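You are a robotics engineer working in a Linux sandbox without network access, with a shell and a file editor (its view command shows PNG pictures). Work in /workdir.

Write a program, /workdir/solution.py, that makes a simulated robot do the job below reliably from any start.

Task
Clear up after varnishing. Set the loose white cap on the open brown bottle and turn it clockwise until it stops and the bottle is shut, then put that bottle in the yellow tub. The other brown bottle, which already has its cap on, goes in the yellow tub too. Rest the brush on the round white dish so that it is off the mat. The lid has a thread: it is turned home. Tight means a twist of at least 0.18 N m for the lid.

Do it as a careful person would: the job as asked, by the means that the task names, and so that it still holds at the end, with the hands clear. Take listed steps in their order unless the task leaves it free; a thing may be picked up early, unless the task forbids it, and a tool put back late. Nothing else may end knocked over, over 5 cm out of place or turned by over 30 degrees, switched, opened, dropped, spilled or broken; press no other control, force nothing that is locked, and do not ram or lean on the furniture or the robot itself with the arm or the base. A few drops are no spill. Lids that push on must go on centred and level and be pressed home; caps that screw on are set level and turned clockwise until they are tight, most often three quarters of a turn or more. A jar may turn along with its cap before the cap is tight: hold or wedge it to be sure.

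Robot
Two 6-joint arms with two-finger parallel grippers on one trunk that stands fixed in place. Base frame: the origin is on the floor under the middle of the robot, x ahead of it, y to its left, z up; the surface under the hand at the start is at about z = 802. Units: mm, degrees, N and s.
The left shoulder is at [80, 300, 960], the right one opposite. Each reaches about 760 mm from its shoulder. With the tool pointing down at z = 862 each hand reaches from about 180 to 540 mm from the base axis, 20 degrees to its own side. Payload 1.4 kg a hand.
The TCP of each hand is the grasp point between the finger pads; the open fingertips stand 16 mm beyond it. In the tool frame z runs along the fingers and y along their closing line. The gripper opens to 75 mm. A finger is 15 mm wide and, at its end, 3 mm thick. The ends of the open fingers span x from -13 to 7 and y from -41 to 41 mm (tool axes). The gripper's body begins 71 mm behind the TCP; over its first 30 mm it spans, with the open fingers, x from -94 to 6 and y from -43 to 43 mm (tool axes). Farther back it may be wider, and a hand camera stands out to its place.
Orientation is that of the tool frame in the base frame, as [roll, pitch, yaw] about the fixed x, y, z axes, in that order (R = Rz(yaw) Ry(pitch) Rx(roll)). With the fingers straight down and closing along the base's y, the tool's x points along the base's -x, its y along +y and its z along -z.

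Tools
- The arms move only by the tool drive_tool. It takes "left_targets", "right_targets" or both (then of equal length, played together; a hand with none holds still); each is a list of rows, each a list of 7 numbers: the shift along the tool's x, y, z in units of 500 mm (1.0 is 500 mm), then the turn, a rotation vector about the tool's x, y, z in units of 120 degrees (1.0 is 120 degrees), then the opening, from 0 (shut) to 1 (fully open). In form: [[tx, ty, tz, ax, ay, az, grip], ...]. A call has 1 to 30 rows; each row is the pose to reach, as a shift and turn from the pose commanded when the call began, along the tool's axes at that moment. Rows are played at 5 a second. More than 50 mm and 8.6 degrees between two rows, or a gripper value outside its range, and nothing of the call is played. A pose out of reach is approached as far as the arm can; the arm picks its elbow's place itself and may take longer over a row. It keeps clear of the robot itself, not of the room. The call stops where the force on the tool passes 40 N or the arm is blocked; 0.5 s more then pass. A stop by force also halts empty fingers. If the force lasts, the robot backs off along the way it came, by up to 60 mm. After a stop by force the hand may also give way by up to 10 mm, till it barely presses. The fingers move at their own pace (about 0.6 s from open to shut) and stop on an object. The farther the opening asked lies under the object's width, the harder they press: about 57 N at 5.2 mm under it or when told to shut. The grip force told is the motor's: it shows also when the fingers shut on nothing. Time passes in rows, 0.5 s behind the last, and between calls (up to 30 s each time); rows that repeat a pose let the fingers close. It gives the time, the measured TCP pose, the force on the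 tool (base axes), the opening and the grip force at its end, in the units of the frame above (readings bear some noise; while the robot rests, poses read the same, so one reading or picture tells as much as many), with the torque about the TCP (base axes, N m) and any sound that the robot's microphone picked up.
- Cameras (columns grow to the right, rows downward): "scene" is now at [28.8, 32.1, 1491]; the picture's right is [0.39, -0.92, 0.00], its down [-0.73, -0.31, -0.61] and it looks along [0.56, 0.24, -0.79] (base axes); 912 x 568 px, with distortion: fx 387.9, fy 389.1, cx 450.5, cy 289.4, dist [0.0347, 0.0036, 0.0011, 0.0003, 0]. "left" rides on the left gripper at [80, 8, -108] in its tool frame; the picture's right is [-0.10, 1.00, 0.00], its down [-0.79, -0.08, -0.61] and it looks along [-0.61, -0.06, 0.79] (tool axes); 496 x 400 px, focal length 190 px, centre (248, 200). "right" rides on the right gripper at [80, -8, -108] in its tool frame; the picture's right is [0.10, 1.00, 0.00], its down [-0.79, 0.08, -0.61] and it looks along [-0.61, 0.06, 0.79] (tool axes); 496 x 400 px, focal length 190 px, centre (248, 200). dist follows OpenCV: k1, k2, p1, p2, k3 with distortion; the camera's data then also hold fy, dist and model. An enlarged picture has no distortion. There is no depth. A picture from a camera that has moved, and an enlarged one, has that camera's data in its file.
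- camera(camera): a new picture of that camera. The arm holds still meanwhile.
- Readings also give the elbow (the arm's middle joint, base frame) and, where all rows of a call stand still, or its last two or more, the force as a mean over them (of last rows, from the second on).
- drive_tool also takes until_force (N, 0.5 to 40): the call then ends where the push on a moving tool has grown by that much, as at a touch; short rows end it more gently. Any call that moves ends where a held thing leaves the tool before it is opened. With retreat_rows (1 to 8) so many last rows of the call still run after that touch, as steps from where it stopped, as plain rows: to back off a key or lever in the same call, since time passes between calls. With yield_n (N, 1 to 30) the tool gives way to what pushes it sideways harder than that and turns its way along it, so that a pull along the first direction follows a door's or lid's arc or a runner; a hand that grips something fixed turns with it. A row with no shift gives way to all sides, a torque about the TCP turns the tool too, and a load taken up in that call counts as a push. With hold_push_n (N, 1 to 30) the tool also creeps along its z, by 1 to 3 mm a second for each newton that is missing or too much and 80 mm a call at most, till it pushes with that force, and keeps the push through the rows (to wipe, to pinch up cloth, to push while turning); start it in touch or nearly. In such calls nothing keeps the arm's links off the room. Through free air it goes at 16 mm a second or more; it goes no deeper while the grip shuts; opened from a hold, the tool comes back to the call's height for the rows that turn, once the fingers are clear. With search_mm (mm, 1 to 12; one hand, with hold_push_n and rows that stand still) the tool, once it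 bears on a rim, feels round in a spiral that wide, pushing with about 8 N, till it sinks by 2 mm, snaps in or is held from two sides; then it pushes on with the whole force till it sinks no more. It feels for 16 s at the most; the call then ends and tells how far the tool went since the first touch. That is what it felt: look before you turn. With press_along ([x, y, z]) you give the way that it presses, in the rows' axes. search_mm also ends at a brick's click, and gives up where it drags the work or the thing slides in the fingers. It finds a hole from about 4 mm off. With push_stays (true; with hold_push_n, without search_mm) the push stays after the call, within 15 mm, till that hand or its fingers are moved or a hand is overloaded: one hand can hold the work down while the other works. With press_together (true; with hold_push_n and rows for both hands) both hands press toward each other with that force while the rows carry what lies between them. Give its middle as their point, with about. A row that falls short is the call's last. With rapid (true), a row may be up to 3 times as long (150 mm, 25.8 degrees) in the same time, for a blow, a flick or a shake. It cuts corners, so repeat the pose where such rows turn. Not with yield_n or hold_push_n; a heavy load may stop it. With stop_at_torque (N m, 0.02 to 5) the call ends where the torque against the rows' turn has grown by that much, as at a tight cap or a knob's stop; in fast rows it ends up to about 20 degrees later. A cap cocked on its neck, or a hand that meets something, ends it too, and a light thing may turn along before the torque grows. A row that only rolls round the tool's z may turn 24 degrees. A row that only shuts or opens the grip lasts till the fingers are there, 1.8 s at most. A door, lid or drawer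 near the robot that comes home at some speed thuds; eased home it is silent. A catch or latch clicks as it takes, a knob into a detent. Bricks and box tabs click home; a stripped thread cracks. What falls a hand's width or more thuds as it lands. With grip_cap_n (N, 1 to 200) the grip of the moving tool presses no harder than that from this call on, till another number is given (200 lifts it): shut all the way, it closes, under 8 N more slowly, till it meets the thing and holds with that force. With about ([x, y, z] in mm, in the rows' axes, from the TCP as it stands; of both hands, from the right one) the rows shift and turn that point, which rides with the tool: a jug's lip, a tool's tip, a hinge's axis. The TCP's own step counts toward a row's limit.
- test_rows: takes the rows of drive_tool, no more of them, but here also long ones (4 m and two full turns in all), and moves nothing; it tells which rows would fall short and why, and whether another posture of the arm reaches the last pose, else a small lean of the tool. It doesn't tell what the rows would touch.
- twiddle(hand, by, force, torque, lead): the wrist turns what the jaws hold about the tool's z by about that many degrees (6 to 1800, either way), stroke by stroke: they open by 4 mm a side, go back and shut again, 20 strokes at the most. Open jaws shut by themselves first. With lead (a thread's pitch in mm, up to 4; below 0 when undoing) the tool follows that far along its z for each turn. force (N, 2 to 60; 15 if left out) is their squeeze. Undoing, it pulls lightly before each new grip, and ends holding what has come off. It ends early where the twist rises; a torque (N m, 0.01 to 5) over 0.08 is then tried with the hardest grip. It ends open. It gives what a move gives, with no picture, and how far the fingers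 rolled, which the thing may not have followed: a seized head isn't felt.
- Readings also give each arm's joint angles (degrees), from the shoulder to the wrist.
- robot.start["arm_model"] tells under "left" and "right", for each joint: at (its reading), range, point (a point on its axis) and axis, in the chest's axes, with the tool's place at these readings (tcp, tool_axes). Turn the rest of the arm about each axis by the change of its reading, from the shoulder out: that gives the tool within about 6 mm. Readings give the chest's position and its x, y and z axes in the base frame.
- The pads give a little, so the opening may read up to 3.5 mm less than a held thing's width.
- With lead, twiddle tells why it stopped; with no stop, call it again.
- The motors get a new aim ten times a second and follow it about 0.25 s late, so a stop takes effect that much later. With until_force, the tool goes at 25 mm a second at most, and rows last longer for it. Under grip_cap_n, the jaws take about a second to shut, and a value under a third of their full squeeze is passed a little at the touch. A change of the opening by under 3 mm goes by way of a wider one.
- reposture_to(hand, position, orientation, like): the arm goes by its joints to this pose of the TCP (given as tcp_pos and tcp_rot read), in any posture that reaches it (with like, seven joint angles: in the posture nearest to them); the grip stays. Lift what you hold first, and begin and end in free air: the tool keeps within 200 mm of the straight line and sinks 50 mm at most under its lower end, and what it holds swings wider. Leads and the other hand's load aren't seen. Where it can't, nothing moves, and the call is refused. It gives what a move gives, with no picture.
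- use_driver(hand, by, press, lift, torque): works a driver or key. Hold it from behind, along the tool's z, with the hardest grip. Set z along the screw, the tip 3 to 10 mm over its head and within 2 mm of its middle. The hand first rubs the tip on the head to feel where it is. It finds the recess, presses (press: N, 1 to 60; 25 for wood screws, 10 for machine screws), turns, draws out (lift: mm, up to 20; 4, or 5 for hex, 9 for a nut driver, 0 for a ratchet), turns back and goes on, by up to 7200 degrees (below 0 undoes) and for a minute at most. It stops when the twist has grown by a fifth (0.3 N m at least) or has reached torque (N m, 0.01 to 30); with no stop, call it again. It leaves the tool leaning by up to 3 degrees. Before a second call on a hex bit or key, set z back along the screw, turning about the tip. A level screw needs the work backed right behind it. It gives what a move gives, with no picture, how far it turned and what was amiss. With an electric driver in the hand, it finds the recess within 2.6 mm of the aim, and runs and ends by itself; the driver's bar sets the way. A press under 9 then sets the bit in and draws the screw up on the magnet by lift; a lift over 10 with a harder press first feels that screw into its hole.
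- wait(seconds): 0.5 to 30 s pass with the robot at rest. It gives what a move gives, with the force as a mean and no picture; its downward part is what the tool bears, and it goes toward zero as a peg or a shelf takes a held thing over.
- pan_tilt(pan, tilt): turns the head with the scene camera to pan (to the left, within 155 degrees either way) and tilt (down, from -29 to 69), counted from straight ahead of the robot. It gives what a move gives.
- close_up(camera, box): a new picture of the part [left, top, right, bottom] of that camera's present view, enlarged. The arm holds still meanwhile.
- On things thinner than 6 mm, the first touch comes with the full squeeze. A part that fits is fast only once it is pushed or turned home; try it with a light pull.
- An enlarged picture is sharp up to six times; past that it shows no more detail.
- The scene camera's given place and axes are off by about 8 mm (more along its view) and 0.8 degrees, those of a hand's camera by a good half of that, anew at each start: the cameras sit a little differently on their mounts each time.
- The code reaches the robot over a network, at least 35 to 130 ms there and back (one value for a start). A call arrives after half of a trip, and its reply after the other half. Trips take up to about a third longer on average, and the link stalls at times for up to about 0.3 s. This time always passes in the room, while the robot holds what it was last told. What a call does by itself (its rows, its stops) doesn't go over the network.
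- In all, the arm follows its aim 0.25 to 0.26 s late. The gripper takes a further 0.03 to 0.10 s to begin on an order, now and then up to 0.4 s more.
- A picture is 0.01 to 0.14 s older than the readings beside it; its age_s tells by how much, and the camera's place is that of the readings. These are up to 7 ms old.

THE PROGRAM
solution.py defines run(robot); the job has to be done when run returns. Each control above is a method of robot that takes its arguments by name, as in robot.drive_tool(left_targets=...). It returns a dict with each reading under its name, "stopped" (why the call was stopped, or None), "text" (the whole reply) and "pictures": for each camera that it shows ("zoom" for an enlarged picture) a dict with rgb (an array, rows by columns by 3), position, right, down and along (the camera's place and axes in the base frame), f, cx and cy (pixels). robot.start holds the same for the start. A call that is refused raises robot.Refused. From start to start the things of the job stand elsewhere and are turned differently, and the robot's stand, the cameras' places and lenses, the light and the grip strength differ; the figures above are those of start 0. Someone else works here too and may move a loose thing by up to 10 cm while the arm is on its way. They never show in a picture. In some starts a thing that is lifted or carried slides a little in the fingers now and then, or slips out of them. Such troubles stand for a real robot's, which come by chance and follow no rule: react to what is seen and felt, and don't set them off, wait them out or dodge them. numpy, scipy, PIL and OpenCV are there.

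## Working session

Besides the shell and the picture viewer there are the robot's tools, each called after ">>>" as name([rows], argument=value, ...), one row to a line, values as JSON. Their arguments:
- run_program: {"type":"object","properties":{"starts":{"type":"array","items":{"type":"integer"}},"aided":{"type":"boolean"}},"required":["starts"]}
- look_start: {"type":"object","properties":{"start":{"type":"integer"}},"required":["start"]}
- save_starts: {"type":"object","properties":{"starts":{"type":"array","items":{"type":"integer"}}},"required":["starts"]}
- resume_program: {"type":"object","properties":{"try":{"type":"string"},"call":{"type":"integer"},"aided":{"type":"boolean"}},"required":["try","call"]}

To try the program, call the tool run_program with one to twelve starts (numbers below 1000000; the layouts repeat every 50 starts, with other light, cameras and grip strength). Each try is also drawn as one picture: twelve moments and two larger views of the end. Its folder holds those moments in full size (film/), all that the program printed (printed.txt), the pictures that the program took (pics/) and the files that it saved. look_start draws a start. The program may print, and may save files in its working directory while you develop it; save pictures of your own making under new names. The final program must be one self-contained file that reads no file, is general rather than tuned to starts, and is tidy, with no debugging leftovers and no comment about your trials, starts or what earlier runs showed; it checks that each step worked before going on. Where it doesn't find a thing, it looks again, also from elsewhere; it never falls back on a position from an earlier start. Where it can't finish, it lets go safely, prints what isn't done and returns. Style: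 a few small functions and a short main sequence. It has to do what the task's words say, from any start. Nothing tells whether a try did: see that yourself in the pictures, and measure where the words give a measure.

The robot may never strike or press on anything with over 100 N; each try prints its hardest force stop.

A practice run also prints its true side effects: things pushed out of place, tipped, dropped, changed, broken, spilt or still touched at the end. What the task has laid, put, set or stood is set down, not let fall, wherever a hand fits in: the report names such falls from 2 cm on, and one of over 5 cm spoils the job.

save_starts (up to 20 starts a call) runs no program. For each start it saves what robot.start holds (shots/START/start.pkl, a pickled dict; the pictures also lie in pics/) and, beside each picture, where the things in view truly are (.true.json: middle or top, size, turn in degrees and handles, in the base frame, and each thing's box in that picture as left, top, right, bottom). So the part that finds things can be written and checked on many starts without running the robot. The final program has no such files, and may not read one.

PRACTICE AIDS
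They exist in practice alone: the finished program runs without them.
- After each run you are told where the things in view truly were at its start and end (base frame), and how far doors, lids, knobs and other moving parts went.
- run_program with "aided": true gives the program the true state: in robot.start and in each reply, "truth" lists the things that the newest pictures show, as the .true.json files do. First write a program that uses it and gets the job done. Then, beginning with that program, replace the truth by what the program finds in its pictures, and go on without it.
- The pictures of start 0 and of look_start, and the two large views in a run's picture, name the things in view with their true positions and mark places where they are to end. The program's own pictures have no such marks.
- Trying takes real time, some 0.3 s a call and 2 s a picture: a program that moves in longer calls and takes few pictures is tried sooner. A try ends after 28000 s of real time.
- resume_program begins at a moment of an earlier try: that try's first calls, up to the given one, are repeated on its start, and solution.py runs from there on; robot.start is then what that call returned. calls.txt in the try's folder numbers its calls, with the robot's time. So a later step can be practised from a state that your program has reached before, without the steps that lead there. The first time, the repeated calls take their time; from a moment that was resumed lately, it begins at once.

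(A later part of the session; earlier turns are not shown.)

```bash
cd /workdir && cat build.sh && cat exp/head.py exp/e_fall.py && wc -l src/*.py solution.py
```

```text
#!/bin/bash
# build.sh [dev tail file]
cd /workdir
python3 - "$@" <<'P'
import glob,sys
parts=[open(f).read().rstrip('\n') for f in sorted(glob.glob('src/*.py'))]
parts+=[open(f).read().rstrip('\n') for f in sys.argv[1:]]
open('solution.py','w').write('\n\n\n'.join(parts)+'\n')
P
python3 -c "import ast;ast.parse(open('/workdir/solution.py').read())" && wc -l solution.py
import sys, pickle, time
sys.path.insert(0, '/workdir')
import dev
np.set_printoptions(precision=2, suppress=True, linewidth=220)


def save_state(cell, name):
    pickle.dump((cell.belief.__dict__, cell.things, (cell.ground, cell.tight, cell.right_limit), [(a.sent, a.opening, a.load) for a in cell.arms]), open(name + '.pkl', 'wb'))
    print('STATE', name, 'after call', cell.robot.n)


def load_state(cell, path):
    b, cell.things, (cell.ground, cell.tight, cell.right_limit), arms = pickle.load(open(path, 'rb'))
    cell.belief.__dict__.update(b)
    for a, x in zip(cell.arms, arms):
        a.sent, a.opening, a.load = x


def show(arm, tag=''):
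    q = arm.joints()
    print(f"{tag:10s} t{arm.cell.now['clock']:.1f} pose", arm.pose(), 'lag', solve_joints(arm.base, arm.sent) - q, 'F', arm.read('wrist_force'), 'M', arm.read('wrist_torque'),
          'gap', arm.read('finger_gap'), arm.cell.now['stopped'] or '', [l for l in arm.cell.now['text'].split('\n') if not l.startswith(('left', 'right', 'chest', 'head', 'clock'))] or '')


def truth(cell, camera='scene', box=None):
    r = cell.call('close_up', camera=camera, box=box) if box else cell.call('camera', camera=camera)
    for t in r.get('truth', []):
        if t['name'] in ('lid', 'varnish bottle'):
            print('    ', t['name'], t['size'], t['centre'], 'yaw', t['yaw'], 'tilt', t['tilt'], t['foot_top_z'], {k: v for k, v in t.items() if k not in ('name', 'size', 'centre', 'yaw', 'tilt', 'foot_top_z', 'box')} or '')
    return r


_print, _dbg = print, open('dbg.txt', 'w')


def print(*a, **k):
    _print(*a, **k, file=_dbg, flush=True)
    if a and str(a[0]).startswith(('Trouble', 'Not done')):
        _print(*[str(x)[:150] for x in a])
def get_ready(cell):
    load_state(cell, '/workdir/runs/021_start11/stock1.pkl')
    arm = pick(cell, 'other bottle')
    pose = arm.pose()
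    arm.go(pose + (-30, 20, -50, 0, -28), step=20)
    arm.load = None
    arm.grip(60)
    park(arm)
    cell.things['other bottle'] = standing(*pose[:2])
   101 src/a_geometry.py
   281 src/b_vision.py
   230 src/c_robot.py
   258 src/d_sensing.py
   194 src/e_planning.py
   371 src/f_skills.py
    65 src/g_main.py
  1562 solution.py
  3062 total
```

```bash
cd /workdir && cat src/a_geometry.py src/b_vision.py
```

```text
"""Clear up after varnishing: cap the open bottle, put both bottles in the tub, rest the brush on the dish.

Lengths are in mm and angles in degrees. A frame is a 4 x 4 matrix in the base frame. A hand's pose is
[x, y, z, heading, tilt]: its closing line is level, and its fingers lean by tilt toward the heading.
"""
import collections
import itertools

import cv2
import numpy as np
from numpy.linalg import inv, norm
from scipy.optimize import least_squares
from scipy.spatial.transform import Rotation

TABLE = 801.0


class Trouble(Exception):
    """A step did not work."""


# ---------------------------------------------------------------- frames

def shift(x, y=0.0, z=0.0):
    frame = np.eye(4)
    frame[:3, 3] = x, y, z
    return frame


def turn(axis, angle):
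    c, s = np.cos(np.radians(angle)), np.sin(np.radians(angle))
    i, j = {'x': (1, 2), 'y': (2, 0), 'z': (0, 1)}[axis]
    frame = np.eye(4)
    frame[i, i], frame[i, j], frame[j, i], frame[j, j] = c, -s, s, c
    return frame


def nudge(change):
    """The frame of a shift (first three numbers) and a rotation vector (last three)."""
    frame = shift(*change[:3])
    frame[:3, :3] = cv2.Rodrigues(np.radians(change[3:]))[0]
    return frame


def as_change(frame):
    return np.r_[frame[:3, 3], Rotation.from_matrix(frame[:3, :3]).as_rotvec(degrees=True)]


def apply(frame, points):
    return np.asarray(points) @ frame[:3, :3].T + frame[:3, 3]


def bearing(vector):
    return np.degrees(np.arctan2(vector[1], vector[0]))


def wrap(angle):
    return (angle + 180) % 360 - 180


def tool_frame(pose):
    return shift(*pose[:3]) @ turn('z', pose[3]) @ turn('y', 180 - pose[4])


def tool_pose(frame):
    heading = wrap(bearing(frame[:, 1]) - 90)
    fingers = (turn('z', -heading) @ frame)[:, 2]
    return np.array([*frame[:3, 3], heading, bearing([-fingers[2], fingers[0]])])


# ---------------------------------------------------------------- the arm's geometry

SHOULDER, UPPER_ARM, FOREARM, WRIST, HAND = 20.0, 264.0, 252.2, 73.9, (44.0, 0.0, 166.4)
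JOINT_LOW = np.array([-145, -85, 3, -72, -86, -116])
JOINT_HIGH = np.array([145, 115, 159, 100, 86, 116])
JOINT_AXES = 'zyyyxz'
LINKS = [shift(SHOULDER), shift(0, 0, UPPER_ARM), shift(0, 0, FOREARM), shift(0, 0, WRIST), np.eye(4), shift(*HAND)]


def chain(base, joints):
    """The frames of the six joints and of the tool."""
    frames = [base]
    for axis, angle, link in zip(JOINT_AXES, joints, LINKS):
        frames.append(frames[-1] @ turn(axis, angle) @ link)
    return frames


def solve_joints(base, tool):
    """Joint angles for a tool frame; out of reach, the elbow comes out straight."""
    wrist = apply(tool, np.negative(HAND)) - base[:3, 3]
    swing = bearing(wrist)
    axes = turn('z', -swing) @ tool
    pitch = np.arctan2(axes[0, 2], axes[2, 2]) % (2 * np.pi)
    out = np.hypot(*wrist[:2]) - SHOULDER - WRIST * np.sin(pitch)
    up = wrist[2] - WRIST * np.cos(pitch)
    elbow = np.arccos(np.clip((out ** 2 + up ** 2 - UPPER_ARM ** 2 - FOREARM ** 2) / (2 * UPPER_ARM * FOREARM), -1, 1))
    lift = np.arctan2(out, up) - np.arctan2(FOREARM * np.sin(elbow), UPPER_ARM + FOREARM * np.cos(elbow))
    rest = [lift, elbow, pitch - lift - elbow, -np.arcsin(axes[1, 2]), np.arctan2(axes[1, 0], axes[1, 1])]
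    return np.array([swing, *np.degrees(rest)])


# ---------------------------------------------------------------- the things, as convex coloured parts

def lathe(*rings, core=(0.0, 0.0)):
    """Points of a solid given by (height, radius) rings, drawn round a rectangle of half-sizes core."""
    angles = (np.arange(48) + 0.5) * np.pi / 24
    circle = np.c_[np.cos(angles), np.sin(angles)]
    return np.vstack([np.c_[circle * radius + np.sign(circle) * core, np.full(48, height)] for height, radius in rings])


def slab(*stations):
    """Points of a flat, slightly sloping piece given by (x, half-width) stations."""
    return np.array([(x, side * half, z + x / 22) for x, half in stations for side in (-1, 1) for z in (6.0, 10.0)])


def bottle_body(shoulder):
    return lathe((0, 19), (2, 20.1), (shoulder, 20.1), (shoulder + 3, 19.6), (shoulder + 6, 18.2), (shoulder + 16, 11.5))


def cap_body(foot):
    return lathe((foot, 13), (foot + 10, 13), (foot + 11, 12))


COLLAR = lathe((63.5, 13), (65, 13))
SHAPES = {
    'open bottle': [('brown', bottle_body(47)), ('white', COLLAR), ('brown', lathe((65, 10.1), (76, 10.1)))],
    'capped bottle': [('brown', bottle_body(47)), ('white', np.vstack([COLLAR, cap_body(69)]))],
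    'other bottle': [('brown', bottle_body(40)), ('white', cap_body(61))],
    'cap': [('grey', cap_body(0)), ('white', lathe((10.1, 12.9), (11, 12)))],
    'held cap': [('shaded', cap_body(0))],
    'tub': [('yellow', lathe((0, 6), (4.5, 13.3), (53.3, 13.3), (55, 11.6), core=(51.7, 36.7)))],
    'dish': [('white', lathe((0, 36.2), (28, 42), (29, 41)))],
    'brush': [('wood', slab((-85, 2), (-81, 8), (-72, 10.8), (-62, 11.7), (-50, 11), (-21, 7.2))),
              ('wood', slab((-21, 7.2), (-2, 14), (11.5, 18)))],
}
BULKS = {'open bottle': (0, 0, 20, 76), 'capped bottle': (0, 0, 20, 80), 'other bottle': (0, 0, 20, 72),
         'cap': (0, 0, 13, 11), 'tub': (52, 37, 13, 55), 'dish': (0, 0, 42, 29), 'brush': (75, 9, 10, 13)}
HEADINGS = {'tub': range(0, 180, 15), 'brush': range(0, 360, 12)}
FALLEN = {'fallen capped bottle': 'capped bottle', 'fallen other bottle': 'other bottle'}
LYING = shift(-40, 0, 20) @ turn('y', 90)
SHAPES.update({name: [(colour, apply(LYING, part)) for colour, part in SHAPES[FALLEN[name]]] for name in FALLEN})
BULKS.update(dict.fromkeys(FALLEN, (20, 0, 20, 40)))
HEADINGS.update(dict.fromkeys(FALLEN, range(0, 360, 15)))
PALE = {'white': 1.6, 'shaded': 1.35, 'grey': 1.1}
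CONTRAST = {'brown': (1, 0, -1), 'wood': (1, 0, -0.6), 'yellow': (0, 1, -1), **dict.fromkeys(PALE, (0, 0, 0.5))}
LABELS = {colour: label for label, colour in enumerate(CONTRAST, 1)}


def distance(points, name, frame):
    """About how far the points lie outside the thing."""
    long, wide, radius, height = BULKS[name]
    local = apply(inv(frame), points)
    aside = norm(np.maximum(np.abs(local[..., :2]) - (long, wide), 0), axis=-1) - radius
    if name == 'tub':
        aside = np.abs(aside + 2) - 2
    return np.maximum(aside, np.abs(local[..., 2] - height / 2) - height / 2)


def has_colour(colour, rgb):
    """Which of the values, given in units of the mat's grey, are of that colour."""
    r, g, b = np.moveaxis(rgb, -1, 0)
    if colour in PALE:
        return (b > PALE[colour]) & (r < 1.35 * b)
    if colour == 'wood':
        return (r > 1.13 * b) & (r - b > 0.2) & (g < 1.8 * b)
    if colour == 'yellow':
        return (g > 1.5 * b) & (g - b > 0.25) & (g - b > 0.64 * (r - b))
    return (r > 1.35 * b) & (r - b > 0.2) & (g - b < 0.64 * (r - b))


# ---------------------------------------------------------------- pictures

def camera_frame(picture):
    frame = shift(*picture['position'])
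    frame[:3, :3] = np.c_[picture['right'], picture['down'], picture['along']]
    return frame


class View:
    """An undistorted picture in units of the mat's grey, with the camera that took it."""

    def __init__(self, picture, eye):
        self.eye, self.given = eye, camera_frame(picture)
        self.frame = eye.true_frame(self.given)
        self.f = np.array([picture['f'], picture.get('fy', picture['f'])])
        self.centre = np.array([picture['cx'], picture['cy']]) - 0.5
        image = np.asarray(picture['rgb'], np.float32)
        if 'dist' in picture:
            lens = np.array([[self.f[0], 0, self.centre[0]], [0, self.f[1], self.centre[1]], [0, 0, 1]])
            image = cv2.undistort(image, lens, np.array(picture['dist'], float))
        self.size = np.array(image.shape[1::-1])
        image = cv2.GaussianBlur(image, (0, 0), 0.6)
        self.image = image / self.mat_grey(image)
        self.masks = {colour: has_colour(colour, self.image).astype(np.float32) for colour in CONTRAST}

    def mat_grey(self, image):
        pixels = np.mgrid[0:self.size[0]:4, 0:self.size[1]:4].reshape(2, -1).T
        values = image[pixels[:, 1], pixels[:, 0]] + 0.5
        plain = values.max(1) < 1.4 * values.min(1)
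        on_mat = plain & in_work_area(self.on_level(pixels, TABLE))
        values = values[on_mat] if on_mat.sum() > 100 else values
        return np.median(values[values[:, 1] < 2.2 * np.percentile(values[:, 1], 35)], axis=0)

    def project(self, points, frame=None):
        local = apply(inv(self.frame if frame is None else frame), points)
        return local[..., :2] / np.maximum(local[..., 2:], 1.0) * self.f + self.centre

    def rays(self, pixels):
        return np.insert((pixels - self.centre) / self.f, 2, 1, axis=-1) @ self.frame[:3, :3].T

    def on_level(self, pixels, z):
        """Where the rays through these pixels meet the level z."""
        rays = self.rays(pixels)
        return self.frame[:3, 3] + rays * ((z - self.frame[2, 3]) / np.minimum(rays[..., 2:], -1e-3))

    def slide(self, point, pixels, height):
        """The least shift that moves the point by these pixels, with height mm upward counted as 20 mm sideways."""
        ray, sight = self.rays(self.project(point) + pixels), point - self.frame[:3, 3]
        weighed = ray * (1, 1, (20 / height) ** 2)
        return ray * (weighed @ sight) / (weighed @ ray) - sight

    def sample(self, pixels):
        return cv2.remap(self.image, pixels.astype(np.float32), None, cv2.INTER_LINEAR, borderMode=cv2.BORDER_REPLICATE)

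    def holds(self, pixels, margin=0):
        return np.all((pixels >= margin) & (pixels < self.size - margin), axis=-1)

    def scale(self, point):
        """Pixels per mm at that point."""
        return self.f[0] / max(apply(inv(self.frame), point)[2], 30.0)


def in_work_area(points):
    return (points[..., 0] > 190) & (points[..., 0] < 900) & (np.abs(points[..., 1]) < 570)


def skin(name, frame):
    return apply(frame, np.vstack([part for _, part in SHAPES[name]]))


def middle(name, frame):
    points = skin(name, np.eye(4))
    return apply(frame, (points.min(0) + points.max(0)) / 2)


def outlines(view, name, frame):
    """For each part its colour, and the corners of its outline in the thing's frame and in the picture.

    A bottle's white parts are left out where they are seen against the room instead of the mat.
    """
    found = []
    for colour, points in SHAPES[name]:
        sight = apply(frame, points.mean(0)) - view.frame[:3, 3]
        if colour == 'white' and 'bottle' in name and sight[2] > -0.16 * norm(sight):
            continue
        pixels = view.project(apply(frame, points))
        hull = cv2.convexHull(pixels.astype(np.float32), returnPoints=False).ravel()
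        found.append((colour, points[hull], pixels[hull]))
    return found


def match(view, name, frame, reach=0, height=0.01):
    """How well the thing fits the picture (1 at best), and its frame after the best slide of up to reach pixels.

    Grey parts count for nothing here, since they may look like the mat.
    """
    parts = outlines(view, name, frame)
    centre = middle(name, frame)
    band = max(2, int(5 * view.scale(centre)))
    corners = np.vstack([pixels for _, _, pixels in parts])
    low = np.floor(corners.min(0)).astype(int) - band
    size = np.ceil(corners.max(0)).astype(int) + band - low
    if np.any(size > 2 * view.size):
        return -1.0, frame
    drawn = np.zeros(size[::-1], np.uint8)
    for colour, _, pixels in parts:
        cv2.fillConvexPoly(drawn, np.round((pixels - low) * 16).astype(np.int32), LABELS[colour], shift=4)
    telling = (cv2.dilate(drawn, np.ones((2 * band - 1,) * 2, np.uint8)) > 0) & (drawn != LABELS['grey'])
    window = shift(*(reach - low))[:2, [0, 1, 3]]
    scores = 0
    for colour in {colour for colour, _, _ in parts} - {'grey'}:
        mask = cv2.warpAffine(view.masks[colour], window, tuple(size + 2 * reach), flags=cv2.INTER_NEAREST)
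        wanted = np.where(drawn == LABELS[colour], 1.0, -0.6 * telling).astype(np.float32)
        scores = scores + cv2.matchTemplate(mask, wanted, cv2.TM_CCORR)
    _, best, _, place = cv2.minMaxLoc(scores)
    frame = shift(*view.slide(centre, np.subtract(place, reach), height)) @ frame
    return best / np.count_nonzero(drawn * telling), frame


def find_edges(view, name, frame, reach):
    """Points of the outline with their normals and the edges within reach mm; and what share has an edge."""
    parts = outlines(view, name, frame)
    reach = max(2.5, reach * view.scale(middle(name, frame)))
    steps = np.arange(-reach - 2, reach + 2.1, 0.5)
    found, count = [], 0
    for index, (colour, points, pixels) in enumerate(parts):
        sides = np.roll(pixels, -1, 0) - pixels
        ends = np.cumsum(norm(sides, axis=1))
        along = (np.arange(48) + 0.5) / 48 * ends[-1]
        k = np.searchsorted(ends, along)
        part = 1 - ((ends[k] - along) / norm(sides[k], axis=1))[:, None]
        points = points[k] + part * (np.roll(points, -1, 0)[k] - points[k])
        pixels = view.project(apply(frame, points))
        normals = sides[k][:, ::-1] * (1, -1) / norm(sides[k], axis=1)[:, None]
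        line = view.sample(pixels[:, None] + steps[:, None] * normals[:, None])
        level = line @ CONTRAST[colour]
        drop = (level[:, 2:-6] + level[:, 3:-5] - level[:, 5:-3] - level[:, 6:-2]) / 2
        inside = has_colour(colour, 1.5 * line[:, :-8]) | has_colour(colour, 1.5 * line[:, 1:-7])
        peak = (drop * inside * (1 - 0.4 * (steps[4:-4] / reach) ** 2)).argmax(1).clip(1, drop.shape[1] - 2)
        before, top, after = (drop[np.arange(48), peak + d] for d in (-1, 0, 1))
        offset = steps[4 + peak] + 0.25 * (before - after) / np.minimum(before - 2 * top + after, -1e-6)
        shown = view.holds(pixels, 3)
        for _, _, cover in parts[index + 1:]:
            shown &= [cv2.pointPolygonTest(cover.astype(np.float32), tuple(pixel), True) < -1 for pixel in pixels]
        good = shown & (top > 0.08) & (top >= np.maximum(before, after)) & inside[np.arange(48), peak]
        found.append(np.c_[points, normals, pixels + offset[:, None] * normals][good])
        count += shown.sum()
    return np.vstack(found), sum(map(len, found)) / max(count, 1)


def edge_gaps(view, edges, frame, camera=None):
    """How far, in pixels, the thing's outline lies outside the edges that were found."""
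    return np.sum((view.project(apply(frame, edges[:, :3]), camera) - edges[:, 5:]) * edges[:, 3:5], axis=1)


def refine(view, name, frame, freedom, reaches=(6, 2.5, 1.2, 0.7)):
    """Fit the thing to the picture's edges; freedom says how far it may shift and turn about the base axes."""
    def moved(change):
        return shift(*centre) @ nudge(change[:6] * freedom) @ shift(*-centre) @ frame

    def misfit(change):
        return np.r_[soften((edge_gaps(view, edges, moved(change)) + change[6] / 2) / noise), change]

    centre, change = middle(name, frame), np.zeros(7)
    for reach in reaches:
        edges, _ = find_edges(view, name, moved(change), reach)
        if len(edges) >= 8:
            noise = max(0.4, 0.15 * reach * view.scale(centre))
            change = least_squares(misfit, change, max_nfev=12).x
    return moved(change)


def soften(errors):
    """Errors whose squares grow only slowly, so that stray edges count for little."""
    return np.sign(errors) * np.sqrt(np.log1p(errors ** 2))


def leeway(name, height, lean=0):
    return np.array([20, 20, height, lean, lean, 20 if name in HEADINGS else 0])


def quality(view, name, frame):
    """How well both the colours and the edges bear the thing out (1 at best)."""
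    return min(match(view, name, frame)[0], find_edges(view, name, frame, 1.5)[1])


def search(view, name):
    """The places on the mat where the picture shows something like the thing, as (score, frame), best first."""
    colour = next(colour for colour, _ in SHAPES[name] if colour != 'grey')
    mask = cv2.morphologyEx(view.masks[colour], cv2.MORPH_CLOSE, np.ones((3, 3))).astype(np.uint8)
    _, _, stats, centres = cv2.connectedComponentsWithStats(mask)
    found = []
    for (_, _, width, height, area), pixel in zip(stats[1:], centres[1:]):
        poses = [turn('z', heading) for heading in HEADINGS.get(name, [0])]
        point = view.on_level(pixel, TABLE + middle(name, poses[0])[2])
        frames = [shift(*point - middle(name, pose)) @ pose for pose in poses]
        expected = sum(cv2.contourArea(p.astype(np.float32)) for _, _, p in outlines(view, name, frames[0]))
        if in_work_area(point) and 0.15 * expected < area < 12 * expected:
            _, frame = max((match(view, name, f, int(max(width, height) // 2)) for f in frames), key=lambda m: m[0])
            frame = refine(view, name, frame, leeway(name, 0.3))
            found.append((quality(view, name, frame), frame))
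    return sorted([(score, frame) for score, frame in found if in_work_area(frame[:3, 3])], key=lambda m: -m[0])


def spot(view, name, frame, reach, height, lean=0, least=0.5):
    """The thing's frame as the view shows it within reach mm of the given one, or None."""
    centre = middle(name, frame)
    if not view.holds(view.project(centre), 5):
        return None
    _, frame = match(view, name, frame, int(reach * view.scale(centre)) + 1, height)
    frame = refine(view, name, frame, leeway(name, height, lean))
    return frame if quality(view, name, frame) > least else None
```

```bash
cd /workdir && cat src/c_robot.py src/d_sensing.py
```

```text
# ---------------------------------------------------------------- what is known, and how well

class Belief:
    """A joint estimate (mean and covariance) of the robot's own errors and of the things' places."""

    def __init__(self):
        self.slots, self.mean, self.cov = {}, np.zeros(0), np.zeros((0, 0))

    def __getitem__(self, name):
        return self.mean[self.slots[name]]

    def assume(self, name, values, doubt):
        if name not in self.slots:
            self.slots[name] = len(self.mean) + np.arange(len(doubt))
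            self.mean, self.cov = np.pad(self.mean, (0, len(doubt))), np.pad(self.cov, (0, len(doubt)))
        slots = self.slots[name]
        self.mean[slots] = values
        self.cov[slots] = self.cov[:, slots] = 0
        self.cov[slots, slots] = np.square(doubt)

    def learn(self, names, misfit, limit=30):
        """Adjust the named estimates till misfit() is least, unless that would be too great a surprise."""
        def errors(change):
            self.mean = before + gain @ change
            return np.r_[misfit(), change]

        before, slots = self.mean, np.concatenate([self.slots[name] for name in names])
        gain = self.cov[:, slots] @ inv(np.linalg.cholesky(self.cov[np.ix_(slots, slots)])).T
        fit = least_squares(errors, np.zeros(len(slots)), method='lm', max_nfev=200)
        if 2 * fit.cost > limit:
            self.mean = before
            return False
        self.mean = before + gain @ fit.x
        self.cov = self.cov + gain @ (inv(fit.jac.T @ fit.jac) - np.eye(len(slots))) @ gain.T
        return True


# ---------------------------------------------------------------- the robot

class Eye:
    """A camera whose given place is corrected by what has been learnt of its errors."""

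    def __init__(self, cell, name):
        self.cell, self.name = cell, name

    def look(self):
        return View(self.cell.call('camera', camera=self.name)['pictures'][self.name], self)

    def zoom(self, view, points, room=1.5):
        """An enlarged picture of the points, which the plain view shows."""
        pixels = view.project(points)
        half = np.clip((room * np.ptp(pixels, axis=0) / view.size).max(), 1 / 6, 0.8) * view.size / 2
        centre = np.clip((pixels.min(0) + pixels.max(0)) / 2, half, view.size - half)
        box = np.round(np.r_[centre - half, centre + half]).astype(int).tolist()
        return View(self.cell.call('close_up', camera=self.name, box=box)['pictures']['zoom'], self)


class Head(Eye):
    def true_frame(self, given):
        pan, tilt = self.cell.now['head pan, tilt']
        mount = shift(*given[:3, 3]) @ turn('z', pan) @ turn('y', tilt)
        return mount @ nudge(self.cell.belief['scene']) @ inv(mount) @ given


FRICTION = np.array([0.22, 0.65, 0.35, 0.25, 0.17, 0.33])
PLAY = np.array([0.05, 0.12, 0.12, 0.15, 0.12, 0.3])
STIFFNESS = np.radians([80, 80, 80, 10, 10, 10])
SAG = np.array([0.0, 0.5, 0.8])
HAND_CAMERA = shift(80, 0, -108)


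class Arm(Eye):
    """An arm that is told true poses: it allows for its joints' offsets, sag and friction."""

    def __init__(self, cell, side):
        super().__init__(cell, side)
        self.sign = 1 if side == 'left' else -1
        self.base = shift(60, 300 * self.sign, 960)
        self.sent, self.opening, self.load = self.read_frame(), 1.0, None

    def read(self, what):
        return np.array(self.cell.now[f'{self.name}_{what}'])

    def read_frame(self):
        frame = shift(*self.read('tcp_pos'))
        frame[:3, :3] = Rotation.from_euler('xyz', self.read('tcp_rot'), degrees=True).as_matrix()
        return frame

    def joints(self):
        return solve_joints(self.base, self.read_frame())

    def aim(self):
        return solve_joints(self.base, self.sent)

    def joint_errors(self, joints):
        errors = self.cell.belief[self.name]
        return errors[:6] + np.r_[0, (SAG + errors[6:9]) * np.sin(np.radians(np.cumsum(joints[1:4]))), 0, 0]

    def frame(self):
        """Where the tool truly is."""
        joints = self.joints()
        return chain(self.base, joints + self.joint_errors(joints))[-1]

    def pose(self):
        return tool_pose(self.frame())

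    def true_frame(self, given):
        mount = HAND_CAMERA @ nudge(self.cell.belief[self.name][9:]) @ inv(HAND_CAMERA)
        return self.frame() @ mount @ inv(self.read_frame()) @ given

    def joints_for(self, frame):
        """The joint readings at which the tool truly has that frame."""
        joints = solve_joints(self.base, frame)
        return joints - self.joint_errors(joints - self.joint_errors(joints))

    def polar(self, pose):
        """A pose as [radius, swing, z, heading against the swing, tilt] about the shoulder."""
        away = pose[:2] - self.base[:2, 3]
        return np.array([norm(away), bearing(away), pose[2], wrap(pose[3] - bearing(away)), pose[4]])

    def unpolar(self, polar):
        place = apply(self.base @ turn('z', polar[1]), [polar[0], 0, 0])
        return np.array([*place[:2], polar[2], polar[1] + polar[3], polar[4]])

    def give(self, joints, push):
        """How far the aim must lie beyond these joint angles for the tool to push down with that force."""
        frames = chain(self.base, joints)
        torques = [frame[:3, 'xyz'.index(axis)] @ np.cross(frames[-1][:3, 3] - frame[:3, 3], [0, 0, -push]) / 1000
                   for axis, frame in zip(JOINT_AXES, frames)]
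        return torques / STIFFNESS

    def rest(self):
        """Make the pose that the arm has the commanded one."""
        self.sent = self.read_frame()
        self.cell.call('reposture_to', hand=self.name, position=self.read('tcp_pos').tolist(),
                       orientation=self.read('tcp_rot').tolist(), like=self.read('joint angles').tolist())

    def send(self, frames):
        """Play one row for each tool frame, and check that the arm has followed."""
        rows = [[*(as_change(inv(self.sent) @ f) / np.repeat([500, 120], 3)).tolist(), self.opening] for f in frames]
        reply = self.cell.call('drive_tool', **{self.name + '_targets': rows})
        self.sent = frames[-1]
        astray = norm((self.sent - self.read_frame())[:3, 3]) > 70
        if reply['stopped']:
            self.sent = self.read_frame()
        elif astray or 'out of reach' in reply['text']:
            print('   RESYNC', astray, reply['text'])  # DEV
            self.rest()
        if astray or reply['stopped']:
            raise Trouble(f"the {self.name} arm did not get there: {reply['stopped'] or 'it fell short'}")

    def play(self, aims, step):
        """Drive through these joint aims by up to step mm a row, starting and ending softly."""
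        aims = np.array([self.aim(), *np.clip(aims, JOINT_LOW, JOINT_HIGH)])
        frames = [chain(self.base, aim)[-1] for aim in aims]
        moves = [as_change(inv(a) @ b) for a, b in zip(frames, frames[1:])]
        way = np.cumsum([0] + [max(norm(move[:3]), 6 * norm(move[3:]), 1e-6) / step for move in moves])
        calls = int(way[-1] / 13) + 1
        times = np.linspace(0, 1, int(1.9 * way[-1] / calls) + 4)[1:]
        for call in range(calls):
            marks = (call + times ** 3 * (10 - 15 * times + 6 * times ** 2)) * way[-1] / calls
            self.send([chain(self.base, aim)[-1] for aim in np.transpose([np.interp(marks, way, a) for a in aims.T])])

    def go(self, *poses, step=45, push=0):
        """Move through the poses, each joint aimed ahead by its friction; push is a downward force to keep up."""
        corners = [self.polar(np.asarray(pose, float)) for pose in (self.pose(), *poses)]
        way = [self.unpolar(p) for a, b in zip(corners, corners[1:]) for p in np.linspace(a, b, 13)[1:]]
        joints = np.array([self.joints()] + [self.joints_for(tool_frame(pose)) for pose in way])
        aims, slack = [], np.zeros(6)
        for before, after in zip(joints, joints[1:]):
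            slack = np.clip(slack + (after - before) / PLAY, -1, 1)
            aims.append(after + slack * FRICTION + self.give(after, push))
        self.play(aims, step)

    def settle(self, pose, within=1.5):
        """Go slowly to the pose, then urge on the joints that stick short of it, unless the hand rests on something."""
        self.go(pose, step=12)
        goal = self.joints_for(tool_frame(pose))
        urge = (self.aim() - goal) / FRICTION
        for tries in range(12):
            if norm((self.pose() - pose)[:3] * (1, 1, 0.6)) < within or self.read('wrist_force')[2] > 7:
                break
            left = goal - self.joints()
            way = np.sign(left) * (np.abs(left) > PLAY)
            urge = np.clip(np.where(way * urge > 0, urge + 0.3 * way, 0.6 * way), -2.5, 2.5)
            self.send([chain(self.base, np.clip(goal + urge * FRICTION, JOINT_LOW, JOINT_HIGH))[-1]])
        print('   settled', tries, self.pose() - pose)  # DEV
        if norm((self.pose() - pose)[:3]) > 8:
            raise Trouble(f'the {self.name} arm does not get where it should')

    def relax(self):
        """Stop pushing on whatever the hand touches."""
        self.play([self.joints()], 12)

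    def dip(self, depth, push):
        """Sink from the shoulder alone, so that the other joints add no sideways error."""
        joints = self.joints()
        joints[1] += np.degrees(depth / (self.polar(self.pose())[0] - SHOULDER)) + FRICTION[1]
        self.play([joints, joints + self.give(joints, push)], 6)

    def grip(self, gap):
        """Open or shut the fingers to that gap and return the gap that they keep."""
        self.opening = gap / 75
        self.send([self.sent] * 2)
        return float(self.read('finger_gap'))


class Cell:
    """The robot, its latest readings and what is known of the things."""

    def __init__(self, robot):
        self.robot, self.now = robot, robot.start
        self.tight, self.tub_drawn, self.setbacks = False, False, 0
        self.head, self.arms = Head(self, 'scene'), [Arm(self, 'right'), Arm(self, 'left')]
        self.forget()

    def forget(self):
        self.belief, self.things, self.ground, self.right_limit = Belief(), {}, [], -np.inf
        self.belief.assume('scene', 0, [8, 6, 6, 0.6, 0.6, 0.6])
        for arm in self.arms:
            self.belief.assume(arm.name, 0, [0.5, 1.5, 1.5, 2, 2, 2.3, 0.5, 0.4, 0.3, 4, 4, 4, 0.4, 0.4, 0.4])

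    def call(self, tool, **arguments):
        try:
            reply = getattr(self.robot, tool)(**arguments)
        except self.robot.Refused as refusal:
            raise Trouble(f'{tool} was refused: {refusal}') from refusal
        if 'head pan, tilt' in reply:
            self.now = reply
        return reply
# ---------------------------------------------------------------- finding the things

THINGS = ('tub', 'open bottle', 'other bottle', 'dish', 'brush', 'cap')
GUISES = [('tub',), ('dish',), ('other bottle', 'fallen other bottle'), ('brush',),
          ('open bottle', 'capped bottle', 'fallen capped bottle'), ('cap',)]


def standing(x, y, heading=0.0):
    return shift(x, y, TABLE) @ turn('z', heading)


def explained(cell, view, name, frame):
    """Whether the line of sight to that frame passes through another thing."""
    pixel = view.project(middle(name, frame))
    sight = np.array([view.on_level(pixel, TABLE + height) for height in range(1, 80, 4)])
    guises = next(guises for guises in GUISES if name in guises)
    others = [other for other in cell.things if other not in guises and (other, HOMES.get(name)) != ('tub', 'tub')]
    return any(distance(sight, other, cell.things[other]).min() < 0 for other in others)


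def close_by(view, frame):
    return norm((frame - view.frame)[:3, 3]) < 250


def hints(cell, view, name):
    """Frames at which the view may show the thing, each with its credit: first where it was, then elsewhere."""
    if name in cell.things:
        frame = spot(view, name, cell.things[name], 10, 2 if close_by(view, cell.things[name]) else 0.3, least=0.25)
        if frame is not None:
            yield 0.2, frame
    for score, frame in search(view, name):
        if score > 0.15 and not explained(cell, view, name, frame):
            yield 0, frame


def levelled(view, name, frame, level):
    """The frame, slid along the line of sight to that level."""
    centre = middle(name, frame)
    return shift(*view.on_level(view.project(centre), centre[2] - frame[2, 3] + level) - centre) @ frame


def find(cell, view, name):
    """Check the view's hints of the thing in enlarged pictures; return the best (score, picture, frame) or None."""
    best = 0.6, None, None
    for credit, hint in itertools.islice(hints(cell, view, name), 4):
        close = view.eye.zoom(view, skin(name, hint))
        near = close_by(view, hint)
        _, frame = match(close, name, hint, 10, 3 if near else 0.01)
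        frame = refine(close, name, frame, leeway(name, 3 if near else 8))
        if name == 'tub' and frame[:, 0] @ cell.things.get(name, frame)[:, 0] < 0:
            frame = frame @ turn('z', 180)
        score = credit + quality(close, name, frame) + 0.2 * in_tub(cell, name, hint)
        print(f'      {view.eye.name} {name} credit {credit} score {score:.2f} z {frame[2, 3] - hint[2, 3]:.1f}', hint[:2, 3])  # DEV
        if score > best[0]:
            best = score, close, frame if near else levelled(close, name, frame, hint[2, 3])
        if score > 0.75:
            break
    return best if best[1] else None


def apart(name, frame, other):
    """How far the thing has to move to get from one frame to the other."""
    if name not in HEADINGS:
        return norm((frame - other)[:, 3])
    return norm(skin(name, frame) - skin(name, other), axis=1).max()


def note(cell, name, frame):
    """Note the thing's new frame, and take along what stands in the tub."""
    if name == 'tub' and name in cell.things:
        for bottle in [thing for thing in (*BOTTLES, *FALLEN) if at_home(cell, thing)]:
            cell.things[bottle] = frame @ inv(cell.things[name]) @ cell.things[bottle]
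    cell.things[name] = frame


def learn_from(cell, view, name, frame):
    """Improve the estimates of the camera and of the thing from the thing's edges in the view."""
    def misfit():
        camera = view.eye.true_frame(view.given) @ nudge(cell.belief['jitter'])
        return edge_gaps(view, edges, standing(*cell.belief[name]), camera) / noise

    edges, _ = find_edges(view, name, frame, 1.5)
    blur = 0.25 + 0.25 * view.scale(middle(name, frame))
    edges = edges[np.abs(edge_gaps(view, edges, frame)) < 2 * blur]
    noise = blur * np.sqrt(len(edges) / 8)
    if len(edges) < 15 or not cell.belief.learn([view.eye.name, name, 'jitter'], misfit):
        return False
    view.frame = view.eye.true_frame(view.given)
    cell.things.update({thing: standing(*cell.belief[thing]) for thing in cell.things})
    return True


def learn_all(cell, view):
    """Learn from each known thing in a hand's view; return how many served."""
    cell.belief.assume('jitter', 0, [0.6, 0.6, 0.6, 0.12, 0.12, 0.12])
    count = 0
    for name in list(cell.things):
        frame = spot(view, name, cell.things[name], 25 if count else 60, 8)
        count += frame is not None and learn_from(cell, view, name, frame)
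    return count


def survey(cell, view):
    """Add to the known things those that the view shows."""
    cell.belief.assume('jitter', 0, [0.3, 0.3, 0.3, 0.03, 0.03, 0.03])
    for name in THINGS:
        found = None if name in cell.things else find(cell, view, name)
        if found:
            _, close, frame = found
            cell.things[name] = frame
            cell.belief.assume(name, [*frame[:2, 3], bearing(frame[:, 0])], [99, 99, 20 if name in HEADINGS else 0.01])
            learn_from(cell, close, name, refine(close, name, frame, leeway(name, 8)))
            view.frame = close.frame


def mat_edge(view):
    """The y at which the dark mat ends on the right."""
    places = np.mgrid[520:850:10, -100:-700:-5, TABLE:TABLE + 1].T[0]
    pale = np.percentile(view.sample(view.project(places))[..., 1], 25, axis=1) > 1.5
    return places[pale, 0, 1].max(initial=-700)


def fingertip(view, point):
    """The pixel of the black fingertip that stands against something pale near that point."""
    corner = np.round(view.project(point)).astype(int) - 45
    window = view.sample(np.mgrid[0:90, 0:110].T + corner).mean(2)
    limit = window.min() + 0.3 * (np.median(window[:40]) - window.min())
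    dark = cv2.morphologyEx((window <= limit).astype(np.uint8), cv2.MORPH_OPEN, np.ones((3, 3)))
    _, labels, stats, _ = cv2.connectedComponentsWithStats(dark)
    rows, columns = np.nonzero(labels == 1 + stats[1:, cv2.CC_STAT_AREA].argmax())
    return corner + (columns[rows < rows.min() + 3].mean(), rows.min() - 0.5)


def learn_fingertips(cell, arm):
    """Learn how the hand's camera sits from where it sees the open fingertips."""
    def misfit():
        return (view.project(apply(arm.frame(), tips), arm.true_frame(view.given)) - seen).ravel() / 0.7

    view = View(cell.call('close_up', camera=arm.name, box=[168, 120, 328, 249])['pictures']['zoom'], arm)
    tips = np.array([[5.0, side * (arm.read('finger_gap') / 2 + 1.1), 16] for side in (-1, 1)])
    seen = np.array([fingertip(view, tip) for tip in apply(arm.frame(), tips)])
    return cell.belief.learn([arm.name], misfit, 16)


# ---------------------------------------------------------------- getting to know the robot

FIXTURE_GAP, NEAR_GROUND = 45, np.array([(410, -150), (410, 150)])
WALL_VIEWS = [(330, 16, 1130, -8, 78), (330, 16, 1130, 2, 78), (330, 16, 1130, -18, 72)]
MAT_VIEWS = [(260, 32, 1020, 0, 20), (400, 18, 980, 60, 10), (400, 50, 980, -60, 10), (480, 30, 960, 0, 40)]


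def inward(arm, polar):
    """A pose given about the shoulder, with its angles counted toward the robot's middle."""
    return arm.unpolar(np.multiply(polar, [1, -arm.sign, 1, -arm.sign, 1]))


def glide(arm, pose):
    """Move through the air; from the shoulder and back, swing inward to pass the fixtures beside the mat."""
    ends = [arm.polar(arm.pose()), arm.polar(pose)]
    swing = -arm.sign * max(20, *[-arm.sign * end[1] for end in ends])
    lane = [arm.unpolar([end[0], swing, *end[2:]]) for end in ends]
    arm.go(*lane * int((ends[0][0] < 200) != (ends[1][0] < 200)), pose)


def tucked(arm, swing):
    return arm.unpolar((180, swing, 1010, 0, 25))


def park(arm):
    """Draw the hand up and back to the shoulder; the left one also swings out of the head's sight."""
    parked = tucked(arm, 55 if arm.name == 'left' else 0)
    if norm(arm.pose()[:3] - parked[:3]) > 20:
        rise(arm)
        glide(arm, parked)


def clear_way(cell, arm=None):
    for other in cell.arms:
        if other is not arm:
            park(other)


def calibrate(cell, arm):
    for polar in WALL_VIEWS:
        glide(arm, inward(arm, polar))
        if learn_fingertips(cell, arm):
            break
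        print('   no fingertips')  # DEV
    for polar in MAT_VIEWS:
        glide(arm, inward(arm, polar))
        view = arm.look()
        print('learned', arm.name, learn_all(cell, view))  # DEV
        survey(cell, view)


def get_ready(cell):
    """Find the things and learn the robot's errors from them; start over if something was moved meanwhile."""
    for arm in cell.arms:
        arm.rest()
        rise(arm)
        arm.go(tucked(arm, arm.polar(arm.pose())[1]))
        park(arm)
    cell.call('pan_tilt', pan=0, tilt=56)
    for _ in range(3):
        cell.forget()
        survey(cell, cell.head.look())
        in_sight = list(cell.things)
        for arm in cell.arms[::-1]:
            calibrate(cell, arm)
            park(arm)
            print(cell.belief[arm.name])  # DEV
        cell.ground = [frame[:2, 3] for frame in cell.things.values()] + list(NEAR_GROUND)
        view = cell.head.look()
        cell.right_limit = min([mat_edge(view)] + [y - 25 for _, y in cell.ground]) - FIXTURE_GAP
        print('right limit', cell.right_limit)  # DEV
        if all(spot(view, name, cell.things[name], 1, 1, least=0.3) is not None for name in in_sight):
            break


def sweep(cell):
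    """Views of the mat: the head's, and then each hand's from several places."""
    yield cell.head.look()
    for arm in cell.arms:
        clear_way(cell, arm)
        for polar in MAT_VIEWS:
            glide(arm, inward(arm, polar))
            yield arm.look()


def identify(cell, view, guises):
    """Note the thing in the guise that fits the view best; return whether any does."""
    best = 0, None, None
    for guise in sorted(guises, key=lambda guise: guise not in cell.things):
        found = find(cell, view, guise) if best[0] < 0.85 else None
        if found and found[0] > best[0]:
            best = found[0], guise, found[2]
    _, name, frame = best
    if name:
        print(f'   stock {name} moved {apart(name, frame, cell.things.get(name, frame)):.1f}', frame[:3, 3])  # DEV
        for guise in set(guises) - {name}:
            cell.things.pop(guise, None)
        note(cell, name, frame)
    return name is not None


def take_stock(cell):
    """Park the hands and find each thing anew, if need be from elsewhere; forget what is nowhere to be seen."""
    clear_way(cell)
    wanted = GUISES
    for view in sweep(cell):
        wanted = [guises for guises in wanted if (guises != ('cap',) or 'open bottle' in cell.things)
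                  and not identify(cell, view, guises)]
        if not wanted:
            break
    print('   unseen', wanted)  # DEV
    for name in set(sum(wanted, ())) - {'tub', 'dish'}:
        cell.things.pop(name, None)
    clear_way(cell)
```

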